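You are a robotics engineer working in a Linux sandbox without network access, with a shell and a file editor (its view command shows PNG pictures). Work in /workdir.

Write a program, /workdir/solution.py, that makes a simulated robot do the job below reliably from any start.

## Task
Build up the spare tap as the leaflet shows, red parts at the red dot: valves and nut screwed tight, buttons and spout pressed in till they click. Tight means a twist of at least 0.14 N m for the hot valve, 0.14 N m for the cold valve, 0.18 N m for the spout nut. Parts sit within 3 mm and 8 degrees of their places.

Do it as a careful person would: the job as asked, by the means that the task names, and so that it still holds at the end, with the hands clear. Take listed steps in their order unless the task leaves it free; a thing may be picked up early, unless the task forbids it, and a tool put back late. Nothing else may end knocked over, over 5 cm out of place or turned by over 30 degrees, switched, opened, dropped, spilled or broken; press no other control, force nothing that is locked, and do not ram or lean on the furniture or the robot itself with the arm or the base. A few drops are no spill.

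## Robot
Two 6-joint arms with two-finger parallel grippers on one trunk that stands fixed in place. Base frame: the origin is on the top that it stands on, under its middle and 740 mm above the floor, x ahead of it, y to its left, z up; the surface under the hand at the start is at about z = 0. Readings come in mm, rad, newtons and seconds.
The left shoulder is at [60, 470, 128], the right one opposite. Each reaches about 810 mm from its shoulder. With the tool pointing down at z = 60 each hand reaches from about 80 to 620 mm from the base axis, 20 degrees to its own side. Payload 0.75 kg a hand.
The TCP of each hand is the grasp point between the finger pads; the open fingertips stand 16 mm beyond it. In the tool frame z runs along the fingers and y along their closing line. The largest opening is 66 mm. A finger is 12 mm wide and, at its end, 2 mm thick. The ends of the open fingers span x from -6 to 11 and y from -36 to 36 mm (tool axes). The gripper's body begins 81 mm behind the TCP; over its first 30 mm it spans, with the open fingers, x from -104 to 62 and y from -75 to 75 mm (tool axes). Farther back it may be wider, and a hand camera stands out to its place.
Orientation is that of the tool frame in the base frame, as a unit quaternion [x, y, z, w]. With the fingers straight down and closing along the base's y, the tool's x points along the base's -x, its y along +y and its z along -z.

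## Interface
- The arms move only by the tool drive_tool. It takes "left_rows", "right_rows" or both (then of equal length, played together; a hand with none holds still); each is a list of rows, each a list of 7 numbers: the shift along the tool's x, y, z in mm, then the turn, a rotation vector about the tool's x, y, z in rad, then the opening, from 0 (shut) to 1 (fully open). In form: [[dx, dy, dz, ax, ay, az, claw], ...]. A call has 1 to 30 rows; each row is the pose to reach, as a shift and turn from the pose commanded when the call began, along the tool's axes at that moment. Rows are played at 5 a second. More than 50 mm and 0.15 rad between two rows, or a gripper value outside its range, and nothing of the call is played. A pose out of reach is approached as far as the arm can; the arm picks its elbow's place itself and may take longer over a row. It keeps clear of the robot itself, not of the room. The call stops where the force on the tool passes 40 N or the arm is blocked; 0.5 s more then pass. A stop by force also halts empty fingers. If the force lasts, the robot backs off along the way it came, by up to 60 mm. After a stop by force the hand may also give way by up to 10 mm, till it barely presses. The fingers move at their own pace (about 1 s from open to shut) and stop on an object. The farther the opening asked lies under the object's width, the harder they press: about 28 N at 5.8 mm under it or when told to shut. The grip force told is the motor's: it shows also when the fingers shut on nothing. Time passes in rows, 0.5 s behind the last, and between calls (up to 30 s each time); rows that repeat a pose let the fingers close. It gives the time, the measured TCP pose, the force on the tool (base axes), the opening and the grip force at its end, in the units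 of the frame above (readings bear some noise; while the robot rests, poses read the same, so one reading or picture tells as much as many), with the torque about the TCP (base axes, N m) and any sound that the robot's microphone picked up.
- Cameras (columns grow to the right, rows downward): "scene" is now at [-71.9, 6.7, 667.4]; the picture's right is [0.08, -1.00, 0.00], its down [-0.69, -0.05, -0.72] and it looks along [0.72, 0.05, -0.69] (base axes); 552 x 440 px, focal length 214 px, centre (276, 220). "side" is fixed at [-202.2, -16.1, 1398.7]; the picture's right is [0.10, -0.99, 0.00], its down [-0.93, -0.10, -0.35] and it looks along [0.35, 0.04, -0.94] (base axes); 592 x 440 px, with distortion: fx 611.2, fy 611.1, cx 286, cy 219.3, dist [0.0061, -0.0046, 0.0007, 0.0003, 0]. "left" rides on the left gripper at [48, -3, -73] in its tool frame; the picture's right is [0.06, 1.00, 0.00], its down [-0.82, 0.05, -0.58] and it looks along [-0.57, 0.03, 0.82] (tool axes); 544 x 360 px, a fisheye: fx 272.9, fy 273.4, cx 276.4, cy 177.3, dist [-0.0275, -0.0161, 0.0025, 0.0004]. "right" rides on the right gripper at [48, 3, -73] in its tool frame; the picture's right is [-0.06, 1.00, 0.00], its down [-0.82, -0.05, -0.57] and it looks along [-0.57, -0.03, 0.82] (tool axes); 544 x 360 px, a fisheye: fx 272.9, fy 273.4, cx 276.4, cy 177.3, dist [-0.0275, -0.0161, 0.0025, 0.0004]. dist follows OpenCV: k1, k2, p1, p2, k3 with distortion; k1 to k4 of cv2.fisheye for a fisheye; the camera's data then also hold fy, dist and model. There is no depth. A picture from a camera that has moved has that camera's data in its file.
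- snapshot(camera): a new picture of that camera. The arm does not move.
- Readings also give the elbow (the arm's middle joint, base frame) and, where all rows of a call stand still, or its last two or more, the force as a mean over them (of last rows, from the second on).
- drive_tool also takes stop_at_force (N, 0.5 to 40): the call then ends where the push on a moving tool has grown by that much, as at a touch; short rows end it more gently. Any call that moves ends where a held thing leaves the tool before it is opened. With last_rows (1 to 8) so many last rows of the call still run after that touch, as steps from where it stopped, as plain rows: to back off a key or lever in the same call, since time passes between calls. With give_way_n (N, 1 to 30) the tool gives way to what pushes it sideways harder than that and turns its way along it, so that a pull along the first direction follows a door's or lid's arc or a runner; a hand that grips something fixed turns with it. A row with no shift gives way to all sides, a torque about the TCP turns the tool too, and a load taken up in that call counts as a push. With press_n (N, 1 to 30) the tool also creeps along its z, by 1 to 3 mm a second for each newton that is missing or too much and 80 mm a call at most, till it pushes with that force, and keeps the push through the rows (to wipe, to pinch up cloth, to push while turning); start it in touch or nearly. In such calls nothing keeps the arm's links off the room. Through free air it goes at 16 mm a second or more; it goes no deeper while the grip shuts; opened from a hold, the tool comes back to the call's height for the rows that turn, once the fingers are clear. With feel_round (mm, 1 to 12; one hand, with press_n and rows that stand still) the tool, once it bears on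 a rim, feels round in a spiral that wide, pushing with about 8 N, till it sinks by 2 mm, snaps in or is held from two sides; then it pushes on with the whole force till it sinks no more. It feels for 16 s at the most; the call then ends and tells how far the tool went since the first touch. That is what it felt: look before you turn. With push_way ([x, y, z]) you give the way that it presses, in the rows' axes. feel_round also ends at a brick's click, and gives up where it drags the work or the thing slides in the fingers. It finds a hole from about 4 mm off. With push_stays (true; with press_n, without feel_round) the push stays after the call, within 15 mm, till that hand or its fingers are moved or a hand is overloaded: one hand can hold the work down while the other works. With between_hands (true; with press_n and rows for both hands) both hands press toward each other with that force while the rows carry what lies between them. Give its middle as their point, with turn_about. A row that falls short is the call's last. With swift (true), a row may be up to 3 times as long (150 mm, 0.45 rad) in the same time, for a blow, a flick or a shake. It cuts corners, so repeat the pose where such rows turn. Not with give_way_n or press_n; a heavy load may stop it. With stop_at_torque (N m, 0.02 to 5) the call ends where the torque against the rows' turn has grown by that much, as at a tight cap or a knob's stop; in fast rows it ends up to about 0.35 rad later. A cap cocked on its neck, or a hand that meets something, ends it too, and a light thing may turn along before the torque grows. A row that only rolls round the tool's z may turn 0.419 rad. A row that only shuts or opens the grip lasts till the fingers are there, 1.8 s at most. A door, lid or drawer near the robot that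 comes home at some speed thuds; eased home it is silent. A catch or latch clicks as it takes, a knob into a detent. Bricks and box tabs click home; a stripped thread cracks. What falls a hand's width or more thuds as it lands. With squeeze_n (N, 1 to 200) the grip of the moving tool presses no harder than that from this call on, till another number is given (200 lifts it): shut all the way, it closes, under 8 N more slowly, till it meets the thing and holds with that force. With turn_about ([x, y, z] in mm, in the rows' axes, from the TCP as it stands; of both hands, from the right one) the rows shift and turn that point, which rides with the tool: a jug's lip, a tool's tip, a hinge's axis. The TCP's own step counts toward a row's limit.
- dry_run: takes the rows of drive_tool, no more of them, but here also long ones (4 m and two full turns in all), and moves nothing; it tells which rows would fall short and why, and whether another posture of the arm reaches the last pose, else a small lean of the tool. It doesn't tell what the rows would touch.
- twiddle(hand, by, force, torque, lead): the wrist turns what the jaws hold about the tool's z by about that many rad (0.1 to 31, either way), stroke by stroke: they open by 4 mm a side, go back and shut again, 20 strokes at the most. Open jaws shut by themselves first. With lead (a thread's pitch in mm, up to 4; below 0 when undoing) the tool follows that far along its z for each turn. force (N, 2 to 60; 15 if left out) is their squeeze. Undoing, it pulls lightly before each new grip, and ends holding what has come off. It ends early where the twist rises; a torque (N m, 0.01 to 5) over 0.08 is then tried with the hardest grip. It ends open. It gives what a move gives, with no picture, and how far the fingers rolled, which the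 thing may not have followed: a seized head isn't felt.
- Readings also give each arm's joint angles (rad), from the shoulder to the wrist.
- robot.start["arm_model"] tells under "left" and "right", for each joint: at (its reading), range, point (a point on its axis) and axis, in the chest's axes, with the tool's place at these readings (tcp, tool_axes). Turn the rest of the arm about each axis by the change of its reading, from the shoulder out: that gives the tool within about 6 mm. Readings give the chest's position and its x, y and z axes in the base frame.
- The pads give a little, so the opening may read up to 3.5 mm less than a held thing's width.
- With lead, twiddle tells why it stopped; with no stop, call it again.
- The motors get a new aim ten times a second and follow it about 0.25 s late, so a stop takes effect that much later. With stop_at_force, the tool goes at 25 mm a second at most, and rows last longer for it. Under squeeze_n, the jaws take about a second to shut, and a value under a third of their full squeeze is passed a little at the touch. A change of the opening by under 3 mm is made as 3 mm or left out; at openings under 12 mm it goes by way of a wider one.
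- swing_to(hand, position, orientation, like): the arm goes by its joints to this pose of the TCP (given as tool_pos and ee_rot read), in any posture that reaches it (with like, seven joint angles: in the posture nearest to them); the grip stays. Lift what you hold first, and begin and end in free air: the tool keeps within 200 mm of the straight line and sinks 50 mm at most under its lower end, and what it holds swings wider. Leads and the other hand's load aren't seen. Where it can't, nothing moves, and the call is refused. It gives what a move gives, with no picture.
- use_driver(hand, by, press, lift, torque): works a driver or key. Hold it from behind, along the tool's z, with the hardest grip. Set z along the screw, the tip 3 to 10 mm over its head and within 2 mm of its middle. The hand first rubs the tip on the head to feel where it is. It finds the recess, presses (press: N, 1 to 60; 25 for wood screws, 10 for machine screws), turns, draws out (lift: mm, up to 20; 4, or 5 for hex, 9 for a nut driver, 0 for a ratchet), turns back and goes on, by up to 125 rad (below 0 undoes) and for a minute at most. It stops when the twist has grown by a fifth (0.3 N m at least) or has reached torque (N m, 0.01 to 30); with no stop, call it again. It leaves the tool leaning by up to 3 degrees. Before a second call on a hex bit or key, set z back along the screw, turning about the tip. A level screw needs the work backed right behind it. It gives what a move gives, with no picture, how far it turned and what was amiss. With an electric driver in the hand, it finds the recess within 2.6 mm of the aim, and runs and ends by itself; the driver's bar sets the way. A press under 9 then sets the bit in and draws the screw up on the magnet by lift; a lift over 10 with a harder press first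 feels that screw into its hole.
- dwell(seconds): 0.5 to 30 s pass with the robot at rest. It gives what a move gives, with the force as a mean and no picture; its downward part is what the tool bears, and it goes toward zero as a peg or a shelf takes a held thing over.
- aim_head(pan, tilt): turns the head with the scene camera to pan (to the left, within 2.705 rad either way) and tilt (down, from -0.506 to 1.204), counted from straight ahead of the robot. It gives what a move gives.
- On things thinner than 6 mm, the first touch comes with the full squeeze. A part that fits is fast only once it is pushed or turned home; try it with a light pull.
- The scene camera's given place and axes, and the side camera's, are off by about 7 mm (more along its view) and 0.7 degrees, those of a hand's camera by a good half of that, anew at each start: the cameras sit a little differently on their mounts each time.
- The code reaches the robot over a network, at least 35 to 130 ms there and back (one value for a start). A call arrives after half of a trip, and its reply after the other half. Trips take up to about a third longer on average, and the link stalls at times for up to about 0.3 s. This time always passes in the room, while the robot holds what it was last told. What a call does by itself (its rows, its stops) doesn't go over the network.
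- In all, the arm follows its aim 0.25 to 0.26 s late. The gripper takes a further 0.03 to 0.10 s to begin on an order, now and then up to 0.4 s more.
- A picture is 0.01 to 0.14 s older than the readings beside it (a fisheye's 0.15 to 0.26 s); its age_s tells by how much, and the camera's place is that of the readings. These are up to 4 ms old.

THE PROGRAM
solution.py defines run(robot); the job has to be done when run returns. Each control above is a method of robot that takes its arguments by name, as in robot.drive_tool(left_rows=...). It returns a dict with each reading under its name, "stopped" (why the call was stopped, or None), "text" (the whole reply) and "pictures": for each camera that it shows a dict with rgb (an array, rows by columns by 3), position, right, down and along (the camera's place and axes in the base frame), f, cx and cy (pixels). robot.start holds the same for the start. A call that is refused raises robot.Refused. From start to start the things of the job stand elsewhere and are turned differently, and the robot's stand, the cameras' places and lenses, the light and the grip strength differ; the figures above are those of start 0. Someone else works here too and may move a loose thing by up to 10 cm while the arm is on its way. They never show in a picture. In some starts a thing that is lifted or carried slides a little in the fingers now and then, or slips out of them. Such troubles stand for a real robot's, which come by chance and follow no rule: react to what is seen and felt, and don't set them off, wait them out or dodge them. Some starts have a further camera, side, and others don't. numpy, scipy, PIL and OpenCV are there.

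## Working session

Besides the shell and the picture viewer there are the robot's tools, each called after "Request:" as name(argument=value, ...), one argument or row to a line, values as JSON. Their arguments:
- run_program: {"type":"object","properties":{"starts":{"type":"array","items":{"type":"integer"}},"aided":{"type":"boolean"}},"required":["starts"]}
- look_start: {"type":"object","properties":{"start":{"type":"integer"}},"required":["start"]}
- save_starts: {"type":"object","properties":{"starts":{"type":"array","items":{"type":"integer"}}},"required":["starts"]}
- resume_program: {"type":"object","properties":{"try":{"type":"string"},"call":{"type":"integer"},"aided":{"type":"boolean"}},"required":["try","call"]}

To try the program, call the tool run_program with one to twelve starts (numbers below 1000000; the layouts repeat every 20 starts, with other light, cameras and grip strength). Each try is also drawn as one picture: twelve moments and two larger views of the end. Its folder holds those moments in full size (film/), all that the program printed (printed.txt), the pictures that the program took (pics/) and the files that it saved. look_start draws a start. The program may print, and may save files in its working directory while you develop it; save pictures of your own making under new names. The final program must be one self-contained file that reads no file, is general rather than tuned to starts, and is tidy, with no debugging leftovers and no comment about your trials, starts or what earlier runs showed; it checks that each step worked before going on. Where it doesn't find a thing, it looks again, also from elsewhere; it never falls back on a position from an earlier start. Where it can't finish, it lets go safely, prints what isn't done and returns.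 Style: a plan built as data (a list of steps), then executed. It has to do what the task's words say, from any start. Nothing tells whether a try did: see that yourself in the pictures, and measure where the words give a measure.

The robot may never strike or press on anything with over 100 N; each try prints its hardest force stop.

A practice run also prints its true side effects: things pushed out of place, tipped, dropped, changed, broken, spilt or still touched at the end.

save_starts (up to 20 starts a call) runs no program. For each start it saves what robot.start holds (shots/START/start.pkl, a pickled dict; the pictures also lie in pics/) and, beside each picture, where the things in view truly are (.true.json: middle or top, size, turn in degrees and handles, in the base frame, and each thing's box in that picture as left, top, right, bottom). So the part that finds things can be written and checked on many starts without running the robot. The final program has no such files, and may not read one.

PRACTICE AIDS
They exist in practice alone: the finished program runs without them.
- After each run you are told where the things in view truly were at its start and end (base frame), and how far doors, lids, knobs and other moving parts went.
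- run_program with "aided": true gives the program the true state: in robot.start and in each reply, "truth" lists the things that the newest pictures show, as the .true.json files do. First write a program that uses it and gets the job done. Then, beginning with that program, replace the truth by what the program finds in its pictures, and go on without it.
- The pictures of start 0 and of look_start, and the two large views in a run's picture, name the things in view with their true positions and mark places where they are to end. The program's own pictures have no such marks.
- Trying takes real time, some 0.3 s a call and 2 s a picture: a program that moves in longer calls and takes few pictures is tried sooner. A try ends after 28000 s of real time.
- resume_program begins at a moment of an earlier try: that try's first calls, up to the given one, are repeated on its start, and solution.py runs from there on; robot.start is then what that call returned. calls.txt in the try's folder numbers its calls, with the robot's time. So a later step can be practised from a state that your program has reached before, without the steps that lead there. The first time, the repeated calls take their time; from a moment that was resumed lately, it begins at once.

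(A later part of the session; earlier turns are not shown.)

```bash
cd /workdir && wc -l src/*.py && cat src/a_geometry.py src/b_picture.py
```

```text
  275 src/a_geometry.py
  206 src/b_picture.py
  101 src/c_kit.py
  320 src/d_arm.py
  158 src/e_bench.py
   73 src/f_room.py
   89 src/g_finding.py
  473 src/h_skills.py
   59 src/y_plan.py
 1754 total
from collections import namedtuple

import cv2
import numpy as np
from scipy.linalg import block_diag
from scipy.ndimage import gaussian_filter1d
from scipy.spatial import ConvexHull, cKDTree
from scipy.spatial.transform import Rotation

# ---------------------------------------------------------------------------
# Poses: 4 x 4 matrices, in mm
# ---------------------------------------------------------------------------

X, Y, Z = np.eye(3)


def rot(vector):
    return cv2.Rodrigues(np.array(vector, float))[0]


def rotvec(matrix):
    return Rotation.from_matrix(matrix[:3, :3]).as_rotvec()


def pose(place=(0, 0, 0), axes=None):
    result = np.eye(4)
    result[:3, 3] = place
    if axes is not None:
        result[:3, :3] = axes[:3, :3]
    return result


def inverse(p):
    return pose(-p[:3, :3].T @ p[:3, 3], p[:3, :3].T)


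def apply(p, points):
    return np.asarray(points, float) @ p[:3, :3].T + p[:3, 3]


def unit(v):
    return v / (np.linalg.norm(v, axis=-1, keepdims=True) + 1e-12)


def nudge(step, about):
    """The motion that turns by step[3:] about a point and then shifts by step[:3]."""
    turn = rot(step[3:])
    return pose(about + step[:3] - turn @ about, turn)


def step_to(start, end):
    """The shift and the turn that lead from one pose to another."""
    return np.r_[end[:3, 3] - start[:3, 3], rotvec(end[:3, :3] @ start[:3, :3].T)]


def stepped(start, step):
    return nudge(step, start[:3, 3]) @ start


def turning(frame):
    """The matrix that takes a step from a frame's axes to those around it."""
    return block_diag(frame[:3, :3], frame[:3, :3])


def spread(shift, turn, about=(0, 0, 0)):
    """A covariance of small motions, from their usual shift (mm) and turn (degrees) about a point."""
    return about_point(np.diag(np.r_[np.broadcast_to(shift, 3), np.radians(np.broadcast_to(turn, 3))] ** 2), about)


def about_point(covariance, point):
    carry = np.eye(6)
    carry[:3, 3:] = np.cross(np.eye(3), point)
    return carry @ covariance @ carry.T


def raised(p, height):
    return pose(height * Z) @ p


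def turn_onto(a, b):
    """The least rotation that takes the direction a to the direction b."""
    axis = np.cross(a, b)
    return rot(unit(axis) * np.arctan2(np.linalg.norm(axis), a @ b))


def along(place, direction):
    """A pose at a place with its z axis in a direction."""
    return pose(place, turn_onto(Z, unit(np.array(direction, float))))


def angle_between(a, b):
    return float(np.arctan2(np.linalg.norm(np.cross(a, b)), a @ b))


def wrap(angle, period=2 * np.pi):
    return (angle + period / 2) % period - period / 2


def heading(direction):
    return float(np.arctan2(direction[1], direction[0]))


# ---------------------------------------------------------------------------
# Solids: each tells the edges that it shows to an eye, and what it hides
# ---------------------------------------------------------------------------

def line_samples(a, b, outward, eye, spacing):
    """Rows of (point, tangent, outward) along a straight edge, about evenly spread for the eye."""
    count = int(np.clip(angle_between(a - eye, b - eye) / spacing, 1, 60))
    share = ((np.arange(count) + 0.5) / count)[:, None]
    near, far = np.linalg.norm(a - eye), np.linalg.norm(b - eye)
    share = share * near / (share * near + (1 - share) * far)
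    return np.hstack([a + share * (b - a), np.tile(np.r_[unit(b - a), outward], (count, 1))])


class Turned:
    """A solid of revolution about its z axis.

    The profile is a list of (radius, height), running up the outside and down the inside;
    a third number marks a corner that shows as a rim.
    """

    def __init__(self, profile, frame=None, outline=True):
        self.frame = np.eye(4) if frame is None else frame
        self.outline = outline
        self.corners = np.array([corner[:2] for corner in profile], float)
        self.rims = [i for i, corner in enumerate(profile) if len(corner) > 2]
        run = np.roll(self.corners, -1, 0) - self.corners
        self.normals = unit(np.c_[run[:, 1], -run[:, 0]])
        low, high = self.corners[:, 1].min(), self.corners[:, 1].max()
        self.middle = np.array([0, 0, (low + high) / 2])
        self.size = np.hypot(self.corners[:, 0].max(), (high - low) / 2)

    def edges(self, eye, spacing):
        found = []
        for i in self.rims:
            r, z = self.corners[i]
            count = int(np.clip(2 * np.pi * r / np.linalg.norm(eye - z * Z) / spacing, 8, 96))
            a = np.arange(count) * 2 * np.pi / count
            radial = np.c_[np.cos(a), np.sin(a), np.zeros(count)]
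            out = unit(self.normals[i] + self.normals[i - 1])
            found.append(np.hstack([r * radial + z * Z, np.cross(Z, radial), out[0] * radial + out[1] * Z]))
        if self.outline:
            reach = np.hypot(eye[0], eye[1])
            for (r0, z0), (r1, z1), (nr, nz) in zip(self.corners, self.corners[1:], self.normals):
                if nr > 0.5 and abs(z1 - z0) > 1.9 and reach > 1e-6:
                    cosine = (nr * r0 + nz * (z0 - eye[2])) / (nr * reach)
                    for side in (-1, 1) if abs(cosine) < 0.95 else ():
                        a = heading(eye) + side * np.arccos(cosine)
                        radial = np.array([np.cos(a), np.sin(a), 0])
                        found.append(line_samples(r0 * radial + z0 * Z, r1 * radial + z1 * Z,
                                                  nr * radial + nz * Z, eye, spacing))
        return found

    def skin(self):
        rings = [np.linspace(a, b, int(np.linalg.norm(b - a) / 7) + 1, endpoint=False)
                 for a, b in zip(self.corners, np.roll(self.corners, -1, 0)) if max(a[0], b[0]) > 0]
        return np.array([(r * np.cos(a), r * np.sin(a), z) for r, z in np.concatenate(rings)
                         for a in np.linspace(0, 2 * np.pi, int(r) + 3, endpoint=False)])

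    def hides(self, eye, points):
        run = eye - points
        r0, z0 = self.corners.T
        r1, z1 = np.roll(self.corners, -1, 0).T
        z1 = np.where(abs(z1 - z0) < 1e-3, z0 + 1e-3, z1)
        slope = (r1 - r0) / (z1 - z0)
        start, growth = r0 + slope * (points[:, 2:] - z0), slope * run[:, 2:]
        a = (run[:, :2] ** 2).sum(1)[:, None] - growth ** 2
        b = (points[:, :2] * run[:, :2]).sum(1)[:, None] - start * growth
        c = (points[:, :2] ** 2).sum(1)[:, None] - start ** 2
        square = b * b - a * c
        root = np.sqrt(np.maximum(square, 0))
        hidden = np.zeros(len(points), bool)
        for sign in (-1, 1):
            t = (sign * root - b) / np.where(abs(a) < 1e-9, 1e-9, a)
            share = (points[:, 2:] + t * run[:, 2:] - z0) / (z1 - z0)
            hidden |= ((square > 0) & (t > 0) & (t < 1) & (share >= 0) & (share <= 1)).any(1)
        return hidden


class Ball:
    def __init__(self, middle, radius):
        self.frame, self.middle, self.size = pose(middle), np.zeros(3), radius

    def edges(self, eye, spacing):
        distance = np.linalg.norm(eye)
        a = np.arange(16) * np.pi / 8
        sine = min(self.size / distance, 1)
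        axes = turn_onto(Z, eye / distance)
        radial = np.c_[np.cos(a), np.sin(a), np.zeros(16)]
        outward = radial * np.sqrt(1 - sine ** 2) + sine * Z
        return [np.hstack([v @ axes.T for v in (self.size * outward, np.cross(Z, radial), outward)])]

    def skin(self):
        return self.size * np.array([X, Y, Z, -X, -Y, -Z])

    def hides(self, eye, points):
        way = unit(eye - points)
        depth = (points * way).sum(1)
        return (depth < 0) & ((points ** 2).sum(1) - depth ** 2 < self.size ** 2)


class Block:
    """A convex solid, given by its corners, and the pairs of points between which it shows edges."""

    def __init__(self, corners, lines=(), frame=None):
        self.frame = np.eye(4) if frame is None else frame
        self.corners = np.array(corners, float)
        self.planes = np.unique(ConvexHull(self.corners).equations.round(6), axis=0)
        self.middle = self.corners.mean(0)
        self.size = np.linalg.norm(self.corners - self.middle, axis=1).max()
        self.lines = []
        for a, b in np.array(lines, float).reshape(-1, 2, 3):
            touching = abs(self.planes @ np.r_[(a + b) / 2, 1]) < 1e-3
            self.lines.append((a, b, unit(self.planes[touching, :3].sum(0))))

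    def edges(self, eye, spacing):
        return [line_samples(a, b, outward, eye, 2 * spacing) for a, b, outward in self.lines]

    def skin(self):
        return np.concatenate([np.linspace(a, b, int(np.linalg.norm(b - a) / 7) + 2) - inset * outward * [1, 1, 0]
                               for a, b, outward in self.lines for inset in ((0, 8) if outward[2] > 0.5 else (0,))])

    def gaps(self, points):
        """About how far each point lies outside."""
        return (self.planes[:, :3] @ points.T + self.planes[:, 3:]).max(0)

    def hides(self, eye, points):
        outside = points @ self.planes[:, :3].T + self.planes[:, 3]
        rate = (eye - points) @ self.planes[:, :3].T
        t = -outside / np.where(abs(rate) < 1e-9, 1e-9, rate)
        enter = np.where(rate < 0, t, 0).max(1)
        leave = np.where(rate >= 0, t, 1).min(1)
        return np.maximum(enter, 0) < np.minimum(leave, 1)


def prism(outline, low, high, uprights=True):
    top = [(x, y, high) for x, y in outline]
    foot = [(x, y, low) for x, y in outline]
    return Block(top + foot, list(zip(top, top[1:] + top[:1])) + (list(zip(top, foot)) if uprights else []))


def box(x0, x1, y0, y1, low, high, uprights=True):
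    return prism([(x0, y0), (x1, y0), (x1, y1), (x0, y1)], low, high, uprights)


def rod(a, b, radius, outline=True):
    a, b = np.array(a, float), np.array(b, float)
    length = np.linalg.norm(b - a)
    return Turned([(0, 0), (radius, 0), (radius, length), (0, length)], along(a, b - a), outline)


def edges_of(solids, place, eye, spacing):
    """Rows of (point, tangent, outward) on the edges of solids that stand at a place."""
    found = [np.zeros((0, 3, 3))]
    for solid in solids:
        frame = place @ solid.frame
        for rows in solid.edges(apply(inverse(frame), eye), spacing):
            rows = rows.reshape(-1, 3, 3) @ frame[:3, :3].T
            rows[:, 0] += frame[:3, 3]
            found.append(rows)
    return np.concatenate(found)


def hidden_by(solids, place, eye, points):
    hidden = np.zeros(len(points), bool)
    sight = unit(points - eye)
    for solid in solids:
        frame = place @ solid.frame
        middle = apply(frame, solid.middle) - eye
        near = ~hidden & (middle @ middle - (sight @ middle) ** 2 < solid.size ** 2)
        if near.any():
            back = inverse(frame)
            hidden[near] = solid.hides(apply(back, eye), apply(back, points[near]))
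    return hidden


# ---------------------------------------------------------------------------
# Pictures, and the fitting of edges to them
# ---------------------------------------------------------------------------

COLOUR_AXES = np.array([[1 / 3, 1 / 3, 1 / 3], [1.0, -1.0, 0.0], [0.35, 0.35, -0.7]], np.float32)
PINHOLE = [1 / 3, 2 / 15, 17 / 315, 62 / 2835]  # the fisheye terms of a lens that bends nothing
STEP = 0.5  # px between the samples across an edge
SCATTER = np.random.default_rng(0).standard_normal((120000, 6))
Find = namedtuple("Find", "place match samples")


class Picture:
    """A camera's picture. eye is the camera's pose, at first as the robot tells it; fingers is what rides along in
    front of it, as pairs of solids and their place in its frame; change is how new each pixel is, from 0 to 1."""

    def __init__(self, shot):
        self.rgb = np.ascontiguousarray(shot["rgb"], np.uint8)
        self.focal = np.array([shot["f"], shot.get("fy", shot["f"])])
        self.centre = np.array([shot["cx"], shot["cy"]])
        self.bending = [*shot.get("dist", PINHOLE)[::-1], 1]
        axes = np.array([shot["right"], shot["down"], shot["along"]], float).T
        self.eye = pose(shot["position"], Rotation.from_matrix(axes).as_matrix())
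        self.smooth = cv2.GaussianBlur(self.rgb.astype(np.float32), (0, 0), 0.6)
        self.tone = self.toned(self.smooth)
        self.fingers, self.change, self.maps = [], np.ones(self.rgb.shape[:2], np.float32), {}

    def toned(self, image):
        """Brightness and two hues, on a scale that a shadow only shifts."""
        return np.log(np.float32(image) + 0.2 * np.median(self.smooth) + 5) @ COLOUR_AXES.T

    def pixels(self, points):
        seen = (points - self.eye[:3, 3]) @ self.eye[:3, :3]
        off = np.hypot(seen[..., :1], seen[..., 1:2]) + 1e-9
        angle = np.arctan2(off, seen[..., 2:])
        bent = angle * np.polyval(self.bending, np.minimum(angle, 1.3) ** 2)
        return seen[..., :2] * (bent / off) * self.focal + self.centre

    def rays(self, pixels):
        flat = (np.asarray(pixels, float) - self.centre) / self.focal
        angle = off = np.linalg.norm(flat, axis=-1, keepdims=True) + 1e-9
        for _ in range(8):
            angle = off / np.polyval(self.bending, np.minimum(angle, 1.3) ** 2)
        return np.concatenate([flat * np.sin(angle) / off, np.cos(angle)], -1) @ self.eye[:3, :3].T

    def inside(self, pixels, margin=3):
        u, v = pixels[..., 0], pixels[..., 1]
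        height, width = self.rgb.shape[:2]
        return ((u >= margin) & (u < width - 1 - margin) & (v >= margin) & (v < height - 1 - margin)
                & (np.hypot(u - self.centre[0], v - self.centre[1]) < 0.93 * self.focal[0]))

    def edge_maps(self, blur):
        """For each of eight directions across an edge, how strong such an edge is near each pixel."""
        if blur not in self.maps:
            gx, gy = (cv2.Sobel(self.tone, cv2.CV_32F, *d, scale=1 / 8) for d in ((1, 0), (0, 1)))
            slope = [np.linalg.norm(float(np.cos(a)) * gx + float(np.sin(a)) * gy, axis=-1)
                     for a in np.arange(8) * np.pi / 8]
            maps = []
            for k in range(8):
                own = np.maximum(slope[k] - 1.3 * slope[k - 4] - 0.006, 0)
                near = cv2.GaussianBlur(own / (own + 0.04) * cv2.dilate(self.change, np.ones((5, 5))), (0, 0), blur)
                maps.append(near - cv2.GaussianBlur(near, (0, 0), 4 * blur))
            self.maps[blur] = np.array(maps) * (1 + blur)
        return self.maps[blur]

    def sample(self, pixels, image=None):
        pixels = np.asarray(pixels, np.float32)
        return cv2.remap(self.tone if image is None else image, pixels[..., 0], pixels[..., 1],
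                         cv2.INTER_LINEAR, borderMode=cv2.BORDER_REPLICATE)

    def nearest(self, pixels):
        """The rows and the columns that are nearest to these pixels."""
        u, v = np.moveaxis(np.clip(np.round(pixels).astype(int), 0, np.array(self.rgb.shape[1::-1]) - 1), -1, 0)
        return v, u

    def compare(self, earlier):
        """Marks as new what neither an earlier picture from about the same place shows, nor is plain background."""
        eye, rays = self.eye[:3, 3], self.rays(np.indices(self.rgb.shape[1::-1]).T)
        old = earlier.sample(earlier.pixels(eye + rays * (20 - eye[2]) / np.minimum(rays[..., 2:], -0.1)))
        old += np.median(self.tone - old, axis=(0, 1))
        new = np.linalg.norm(self.tone - np.clip(self.tone, cv2.erode(old, None), cv2.dilate(old, None)), axis=-1)
        odd = np.linalg.norm(self.tone - self.toned(cv2.medianBlur(self.rgb, 71)), axis=-1)
        self.change = np.clip(np.minimum(new, cv2.dilate(odd, np.ones((5, 5)))) / 0.2 - 0.3, 0, 1)
        self.maps = {}


def in_sight(picture, points, scenery):
    """Which points are in the picture and not hidden by the fingers or the scenery's pairs of solids and place."""
    seen = picture.inside(picture.pixels(points))
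    for solids, place in [*[(solids, picture.eye @ place) for solids, place in picture.fingers], *scenery]:
        seen[seen] = ~hidden_by(solids, place, picture.eye[:3, 3], points[seen])
    return seen


def visible_edges(picture, solids, place, scenery, spacing=0.012):
    rows = edges_of(solids, place, picture.eye[:3, 3], spacing)
    return rows[in_sight(picture, rows[:, 0] + 0.25 * rows[:, 2], [(solids, place), *scenery])]


def showings(pictures, solids, place, scenery=(), spacing=0.012):
    """Pairs of a picture that shows the solids, and the samples of their edges in it."""
    shown = [(picture, visible_edges(picture, solids, place, scenery, spacing)) for picture in pictures]
    return [(picture, rows) for picture, rows in shown if len(rows) >= 8]


def pixel_rates(picture, points, about):
    """How far each point goes in the picture for each of the six parts of a small motion about a place."""
    ways = [np.broadcast_to(axis, points.shape) for axis in (X, Y, Z)]
    ways += [np.cross(axis, points - about) for axis in (X, Y, Z)]
    return (picture.pixels(points + 1e-4 * np.array(ways)) - picture.pixels(points)).transpose(1, 2, 0) / 1e-4


class Edges:
    """Edge samples in pictures: how strong an edge there is at each offset across them."""

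    def __init__(self, shown, reach, image=None):
        self.offsets = np.arange(-reach, reach + STEP / 2, STEP)
        self.points = np.concatenate([rows[:, 0] for _, rows in shown])
        tones, ways = [], []
        for picture, rows in shown:
            at = picture.pixels(rows[:, 0])
            lengthwise = unit(picture.pixels(rows[:, 0] + 0.05 * rows[:, 1]) - at)
            across = lengthwise[:, ::-1] * [1, -1]
            spots = at[:, None] + np.r_[-reach - STEP, self.offsets, reach + STEP][:, None] * across[:, None]
            tones.append(sum(picture.sample(spots + k * lengthwise[:, None], image) for k in (-1.2, 0, 1.2)) / 3)
            ways.append((pixel_rates(picture, rows[:, 0], Z)[..., :3] * across[..., None]).sum(1))
        tone, self.ways = np.concatenate(tones), np.concatenate(ways)
        slope = np.linalg.norm(tone[:, 2:] - tone[:, :-2], axis=-1) / (2 * STEP)
        strength = slope / (slope + 0.06)
        peak = np.maximum(strength - gaussian_filter1d(strength, 2.5 / STEP, axis=1, mode="nearest"), 0)
        self.strength = peak / (peak + 0.12)

    def rates(self, about):
        """How far each sample goes across its edge for each of the six parts of a small motion about a place."""
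        return np.hstack([self.ways, np.cross(self.points - about, self.ways)])

    def match(self, shifts):
        """How much stronger an edge each sample meets after its shift than it would by chance."""
        weight = np.exp(-0.5 * ((self.offsets - shifts[:, None]) / 0.7) ** 2)
        return (self.strength * weight).sum(1) / (0.7 / STEP * np.sqrt(2 * np.pi)) - self.strength.mean(1)

    def pull(self, shifts, width):
        """Where the edges near these shifts lie, and how much each of them counts."""
        weight = self.strength ** 2 * np.exp(-0.5 * ((self.offsets - shifts[:, None]) / width) ** 2)
        mass = weight.sum(1)
        return (weight @ self.offsets + 1e-9 * shifts) / (mass + 1e-9), mass / (mass + 0.25)


def settle(edges, rates, prior, expected, widths):
    """The small motion that lays the samples on the picture's edges, and its information matrix.

    prior is the information matrix of the expected motion; widths is the narrowing reach of the pull.
    """
    step = np.zeros(len(prior))
    for width in widths:
        for _ in range(4):
            aims, weight = edges.pull(rates @ step, width)
            weighted = rates.T * weight / (2.0 * width) ** 2
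            known = weighted @ rates + prior
            step = np.linalg.solve(known, weighted @ aims + prior @ expected)
    return step, known


def sweep(shown, about, steps, blur):
    """How well the edge samples lie on their pictures' edges after each of many motions."""
    scores, count = np.zeros(len(steps)), sum(len(rows) for _, rows in shown)
    turns = Rotation.from_rotvec(steps[:, 3:]).as_matrix().transpose(0, 2, 1)
    for picture, rows in shown:
        points, tangents, _ = rows[::1 + count // 200].transpose(1, 0, 2)
        way = picture.pixels(points + 0.05 * tangents) - picture.pixels(points)
        kind = np.round(np.arctan2(-way[:, 0], way[:, 1]) / np.pi * 8).astype(int) % 8
        for some in np.array_split(np.arange(len(steps)), 1 + len(steps) * len(points) // 100000):
            pixels = picture.pixels((points - about) @ turns[some] + about + steps[some, None, :3])
            met = picture.edge_maps(blur)[(kind, *picture.nearest(pixels))] * picture.inside(pixels)
            scores[some] += met.mean(1) * len(rows) / count
    return scores


def search(shown, about, doubt):
    """The motion, out of those with the covariance doubt, that lays the samples best on the edges."""
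    root = np.linalg.cholesky(doubt)
    rates = np.concatenate([pixel_rates(picture, rows[:, 0], about) for picture, rows in shown])
    blurred = np.sqrt(((rates @ root) ** 2).sum((1, 2)).mean())
    best, reach = np.zeros((1, 6)), 1.3
    while blurred * reach > 1.5:
        blur = 3 if blurred * reach > 12 else 2 if blurred * reach > 5 else 1
        count = int(np.clip(25 * (blurred * reach) ** 2, 800, len(SCATTER)))
        tried = np.resize(best, (count, 6)) + reach * SCATTER[:count]
        scores = sweep(shown, about, tried @ root.T, blur) * np.exp(-0.008 * (tried ** 2).sum(1))
        best, reach = tried[np.argsort(-scores)[:count // 150]], 0.35 * reach
    return root @ best[0]


def locate(pictures, solids, place, doubt, scenery=()):
    """The place near a given one where the pictures show the solids, and how well and with how many samples."""
    start, shown = place, showings(pictures, solids, place, scenery)
    if shown:
        place = stepped(place, search(shown, place[:3, 3], doubt))
        shown = showings(pictures, solids, place, scenery)
    if not shown:
        return Find(start, 0.0, 0)
    edges = Edges(shown, 7)
    rates = edges.rates(place[:3, 3])
    step, _ = settle(edges, rates, np.linalg.inv(doubt), step_to(place, start), (2, 1.3, 0.9))
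    return Find(stepped(place, step), edges.match(rates @ step).mean(), len(rates))
```

```bash
cd /workdir && cat src/c_kit.py src/g_finding.py src/y_plan.py
```

```text
# ---------------------------------------------------------------------------
# The shapes of the kit. A part's origin is the middle of its foot; the
# board's is the middle of its top, and the body's lies under its middle port.
# ---------------------------------------------------------------------------

RIM = "rim"
PORT_Y, DOT_Y = 75.0, 43.0
SPOUT_RADIUS, SPOUT_BEND, SPOUT_STEM = 8.0, 55.0, 125.0


def disc(middle, facing, radius):
    return Turned([(0, -0.5), (radius, -0.5), (radius, 0, RIM), (0, 0)], along(middle, facing))


def board_shape():
    solids = [box(-140, 140, -339.5, 339.5, -24, -1.1, uprights=False), box(-26.3, -9.5, -106.9, 106.9, 0, 15.6)]
    for side in (1, -1):
        solids += [box(-9.5, 46, 94.6 * side, 106.9 * side, 0, 15.6), box(24.5, 43.7, 22.3 * side, 49.8 * side, 0, 26.1)]
    return solids


def body_shape():
    solids = [Turned([(0, 0), (15, 0), (14.7, 63), (14.7, 64, RIM), (10, 64), (9, 61, RIM), (9, 40), (0, 40)]),
              rod([0, -PORT_Y, 20], [0, PORT_Y, 20], 13.9)]
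    for side in (1, -1):
        port = side * PORT_Y * Y
        solids += [
            Turned([(0, 0), (19.1, 0), (19.1, 58.1, RIM), (15, 57.8, RIM), (15, 56), (11, 56), (10.3, 54.9, RIM),
                    (10.3, 30), (0, 30)], pose(port)),
            Turned([(0, 15), (11, 15), (11, 32), (17, 32), (17, 46), (13, 46), (23.5, 62), (23.5, 66), (10, 66),
                    (10, 72), (0, 72)], along(port + 20 * Z, X), outline=False),
            disc(port + [-18.4, 0, 39.8], -X, 5.8), disc([0, DOT_Y * side, 33.9], Z, 4.1)]
    return solids


def valve_shape():
    corners = np.arange(6) * np.pi / 3
    return [Turned([(0, 0), (10, 0), (10, 10.2), (14.1, 10.2), (14.1, 11.7, RIM), (10.4, 11.7), (10.3, 27),
                    (10.4, 37.6, RIM), (8.5, 39.5), (3.7, 39.5), (3.7, 63), (3, 63), (3, 69), (0, 69)]),
            prism(list(zip(13.85 * np.cos(corners), 13.85 * np.sin(corners))), 11.7, 27)]


def head_shape():
    solids = [Turned([(4, 0), (11, 0), (11, 16.4), (11.6, 17.4, RIM), (4.35, 18.3, RIM)], outline=False)]
    for way in (X, Y, -X, -Y):
        solids += [rod(10 * way + 13.1 * Z, 20.8 * way + 13.1 * Z, 3.2), Ball(24.3 * way + 13.1 * Z, 4.45)]
    return solids


def spout_shape():
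    """The neck bends toward -x."""
    bend = [[SPOUT_BEND * (np.cos(a) - 1), 0, SPOUT_STEM + SPOUT_BEND * np.sin(a)] for a in np.linspace(0, np.pi, 13)]
    outlet = Turned([(0, 0), (9.8, 0, RIM), (9.8, 15), (0, 15)], pose([-2 * SPOUT_BEND, 0, SPOUT_STEM - 6]))
    stem = Turned([(0, 0), (SPOUT_RADIUS, 0, RIM), (SPOUT_RADIUS, 126, RIM), (SPOUT_RADIUS, 126.1), (0, 126.1)])
    return [stem, outlet] + [rod(a, b, SPOUT_RADIUS) for a, b in zip(bend, bend[1:])]


SHAPES = {
    "board": board_shape(),
    "body": body_shape(),
    "jumper": [Turned([(0, 0), (9.05, 0), (9.05, 1, RIM), (9.3, 5.7, RIM), (3.9, 5.7), (3.9, 33.8, RIM), (3, 35.2, RIM),
                       (0, 35.2)])],
    "washer": [Turned([(10.7, 0), (14.5, 0, RIM), (14.7, 2.3, RIM), (10.7, 2.3, RIM)])],
    "valve": valve_shape(),
    "seal": [Turned([(8.5, 0.5), (11, 0), (12.5, 1.8, RIM), (11, 3.6), (9, 3.6), (8.3, 2, RIM)], outline=False)],
    "nut": [Turned([(15, 0), (17.6, 0), (17.9, 15.6, RIM), (16.3, 18.2, RIM), (10.6, 18.4, RIM), (8.7, 16, RIM)])],
    "shroud": [Turned([(17, 0), (19.05, 0), (19.05, 30.9, RIM), (15.9, 34.5, RIM), (4.6, 34.3, RIM)])],
    "head": head_shape(),
    "button": [Turned([(0, 0), (8.7, 0), (8.7, 0.4, RIM), (8.95, 9.9, RIM), (7.5, 11.5), (0, 11.5)])],
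    "spout": spout_shape(),
}

# The stands that some parts come on: the height of the part's foot, and the stand's radius and height.
Stand = namedtuple("Stand", "rest radius height")
STANDS = {"washer": Stand(10, 9, 13), "seal": Stand(10, 7, 14), "valve": Stand(1, 24, 11), "spout": Stand(1, 23, 32)}
SHAPES.update({f"{kind} stand": [rod(0 * Z, stand.height * Z, stand.radius, outline=False)] for kind, stand in STANDS.items()})

# Where red or blue shows: the radius and the height of a ring.
PAINT = {"valve": (7, 39.5), "button": (4, 11.5), "dot": (2, 33.9)}

# A finger's outline as the hand's camera sees it; y counts from the finger's tip.
FINGER_LINES = np.array([
    [(7.8, 0.08, 15.7), (-1.7, 0.08, 15.5)], [(-3.15, 0.45, 11.15), (-22.05, 5.63, -41.7)],
    [(9.0, 1.55, 13.6), (15.85, 16.2, -20.65)], [(11.75, 5.8, -45.6), (18.25, 6.65, -52.55)],
    [(15.75, 7.6, -56.3), (5.1, 7.2, -56.5)], [(7.05, 4.2, -26.9), (8.85, 6.45, -40.15)]])
FINGER_BLOCKS = [
    [(9.4, -0.6, 16.7), (-3.1, -0.6, 16.7), (9.4, 1.5, 16.7), (-3.1, 1.5, 16.7), (21, 4, -39), (21, 26, -39),
     (-32, 7, -67), (-32, 36, -67), (19, 7, -67)],
    [(x, y, z) for x, z in ((18, -36), (26, -41), (29, -49), (26, -57), (19, -62), (19, -90), (7, -90), (7, -36))
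     for y in (4, 36)]]


def finger_shape(opening):
    return [Block((np.array(corners) + Y * opening / 2) * [1, side, 1]) for corners in FINGER_BLOCKS for side in (1, -1)]


def finger_edges(opening):
    lines = [(line + Y * opening / 2) * [1, side, 1] for line in FINGER_LINES for side in (1, -1)]
    return np.vstack([line_samples(a, b, np.zeros(3), np.array([48, 0, -73]), 0.015) for a, b in lines]).reshape(-1, 3, 3)


# ---------------------------------------------------------------------------
# Finding parts anywhere on the board
# ---------------------------------------------------------------------------

YAWS = np.radians(np.arange(0, 360, 15))
TILE = 56.0
TILES = TILE * np.array([(x, y, 0) for x in np.arange(-2, 3) for y in np.arange(-5.5, 6)])
OVERVIEW = 229.0  # mm from the board to a hand that looks over it
ROUNDS = [[(65, -165), (-62, -165), (65, 165), (-62, 165)], [(0, 260), (-20, 60), (-20, -60), (0, -260)]]
FINDING_ORDER = ["shroud", "head", "nut", "valve", "seal", "washer", "jumper", "button", "spout"]  # look-alikes last


def rough_doubt(kind):
    """The spout may lean in its stand."""
    return spread([2, 2, 0.2], [2.5, 2.5, 4], about=150 * Z) if kind == "spout" else spread([2, 2, 0.2], [0.1, 0.1, 4])


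def guesses(pictures, part, rests):
    """For each tile of the board, the place where the pictures' edges look most like the part; the best first."""
    spout = part.kind == "spout"
    solids, pitch, blur, spacing = (part.solids[1:], 4, 3, 0.025) if spout else (part.solids, 2, 1.5, 0.012)
    span = np.arange(-TILE / 2, TILE / 2, pitch)
    steps = np.array([(x, y, 0, 0, 0, 0) for x in span for y in span])
    found = []
    for place in (pose(tile) @ rest for tile in TILES for rest in rests):
        scores = np.zeros(len(steps))
        for picture, rows in showings(pictures, solids, place, (), spacing):
            scores += np.maximum(sweep([(picture, rows)], place[:3, 3], steps, blur), 0) ** 2 * len(rows)
        found.append((scores.max(), stepped(place, steps[scores.argmax()])))
    return [place for _, place in sorted(found, key=lambda guess: -guess[0])]


def evidence(find):
    return max(find.match, 0) ** 2 * find.samples


def scenery_of(things):
    return [(thing.solids, thing.place) for thing in things]


def weigh(pictures, part, place, things):
    """Fits the part near a place in each picture by itself, and tells how well they show it."""
    finds = [locate([picture], part.solids, place, rough_doubt(part.kind), scenery_of(things)) for picture in pictures]
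    places, matches, samples = zip(*finds)
    step = np.average([step_to(place, fitted) for fitted in places], 0, [evidence(find) + 1e-9 for find in finds])
    return Find(stepped(place, step), np.dot(matches, samples) / (sum(samples) + 8), sum(samples))


def redness(pictures, kind, place, things):
    """How much redder than blue the paint at a place is."""
    radius, height = PAINT[kind]
    ring = apply(place, np.c_[radius * np.cos(YAWS), radius * np.sin(YAWS), np.full(len(YAWS), height)])
    tones = [picture.sample(picture.pixels(ring)[None])[0][in_sight(picture, ring + Z, scenery_of(things))]
             for picture in pictures]
    return np.median(np.concatenate([np.zeros((1, 3)), *tones]) @ [0, 0.5, 1 / 0.7])


def rests(part):
    """The poses in which a part may be resting, at the board's origin."""
    heights = [STANDS[part.kind].rest] if part.kind in STANDS else [0]
    if heights[0] > 2:
        heights = [0] if part.stand else heights + [0]
    yaws = {"head": YAWS[:6], "spout": YAWS}.get(part.kind, [0])
    return [pose(height * Z, rot(yaw * Z)) for height in heights for yaw in yaws]


def pick_out(pictures, parts, things):
    """Finds as many as it can of some parts of one kind, and adds them to the things."""
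    def taken(place):
        skins = np.concatenate([apply(thing.place, thing.skin) for thing in things if thing is not parts[0].stand])
        skins = skins[(skins[:, 2] > 1) & (skins[:, 2] < 70)]
        return np.linalg.norm(skins[:, :2] - place[:2, 3], axis=1).min() < 8

    kind, finds = parts[0].kind, []
    for place in guesses(pictures, parts[0], rests(parts[0])):
        if len(finds) < 10 and not taken(place) and all(abs(step_to(place, find.place)).max() > 4 for find in finds):
            finds.append(weigh(pictures, parts[0], place, things))
    for find in sorted(finds, key=lambda find: -find.evidence):
        colour = ("red" if redness(pictures, kind, find.place, things) > 0.4 else "blue") if kind in PAINT else None
        part = next((part for part in parts if part not in things and part.colour == colour), None)
        if part and find.match > FAIR_MATCH - 0.01 and not taken(find.place):
            part.place = weigh(pictures, part, find.place, things).place
            part.doubt = rough_doubt(kind) / 3
            things.append(part)
            if kind in STANDS and not part.stand and part.place[2, 3] > STANDS[kind].rest - 2:
                part.stand = Thing(f"{kind} stand", pose(part.place[:3, 3] * [1, 1, 0]), spread(1, 1))
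                things.append(part.stand)


# ---------------------------------------------------------------------------
# The plan
# ---------------------------------------------------------------------------

HOT, MIDDLE, COLD = 1, 0, -1  # the ports, counted toward the red dot
ATTEMPTS = 4
Step = namedtuple("Step", "text skill kind port colour", defaults=(None,))
PLAN = [
    Step("jumper into the hot port", Fitter.lay_in, "jumper", HOT),
    Step("jumper into the cold port", Fitter.lay_in, "jumper", COLD),
    Step("washer onto the cold port", Fitter.lay_ring, "washer", COLD),
    Step("washer onto the hot port", Fitter.lay_ring, "washer", HOT),
    Step("hot valve screwed tight", Fitter.screw_in, "valve", HOT, "red"),
    Step("cold valve screwed tight", Fitter.screw_in, "valve", COLD, "blue"),
    Step("seal onto the middle port", Fitter.lay_ring, "seal", MIDDLE),
    Step("spout nut screwed tight", Fitter.screw_in, "nut", MIDDLE),
    Step("shroud over the cold valve", Fitter.lay_in, "shroud", COLD),
    Step("shroud over the hot valve", Fitter.lay_in, "shroud", HOT),
    Step("cross head onto the hot valve", Fitter.lay_in, "head", HOT),
    Step("cross head onto the cold valve", Fitter.lay_in, "head", COLD),
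    Step("blue button pressed in", Fitter.press_button, "button", COLD, "blue"),
    Step("red button pressed in", Fitter.press_button, "button", HOT, "red"),
    Step("spout pressed in", Fitter.fit_spout, "spout", MIDDLE),
]


def carry_out(fitter, step, part, port):
    """Tries a step till it has worked."""
    lost = False
    for attempt in range(1, ATTEMPTS + 1):
        try:
            if lost and not part.holder:
                fitter.find_again(part)
            return step.skill(fitter, part, port)
        except Setback as setback:
            print(f"{step.text}: {setback}")
            if attempt == ATTEMPTS:
                raise
            held = part.holder
            fitter.back_off(part)
            lost = isinstance(setback, Lost) or part.holder is not held or part not in fitter.bench.things


def run(robot):
    waiting = list(PLAN)
    fitter = Fitter(robot)
    spare = [Thing(step.kind, colour=step.colour) for step in PLAN]
    hot_port = fitter.survey(spare)
    while waiting:
        step = waiting[0]
        port = step.port * hot_port
        part = min((part for part in spare if (part.kind, part.colour) == (step.kind, step.colour)),
                   key=lambda part: abs(part.place[1, 3] - port))
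        spare.remove(part)
        carry_out(fitter, step, part, port)
        waiting.pop(0)
    fitter.park()
```

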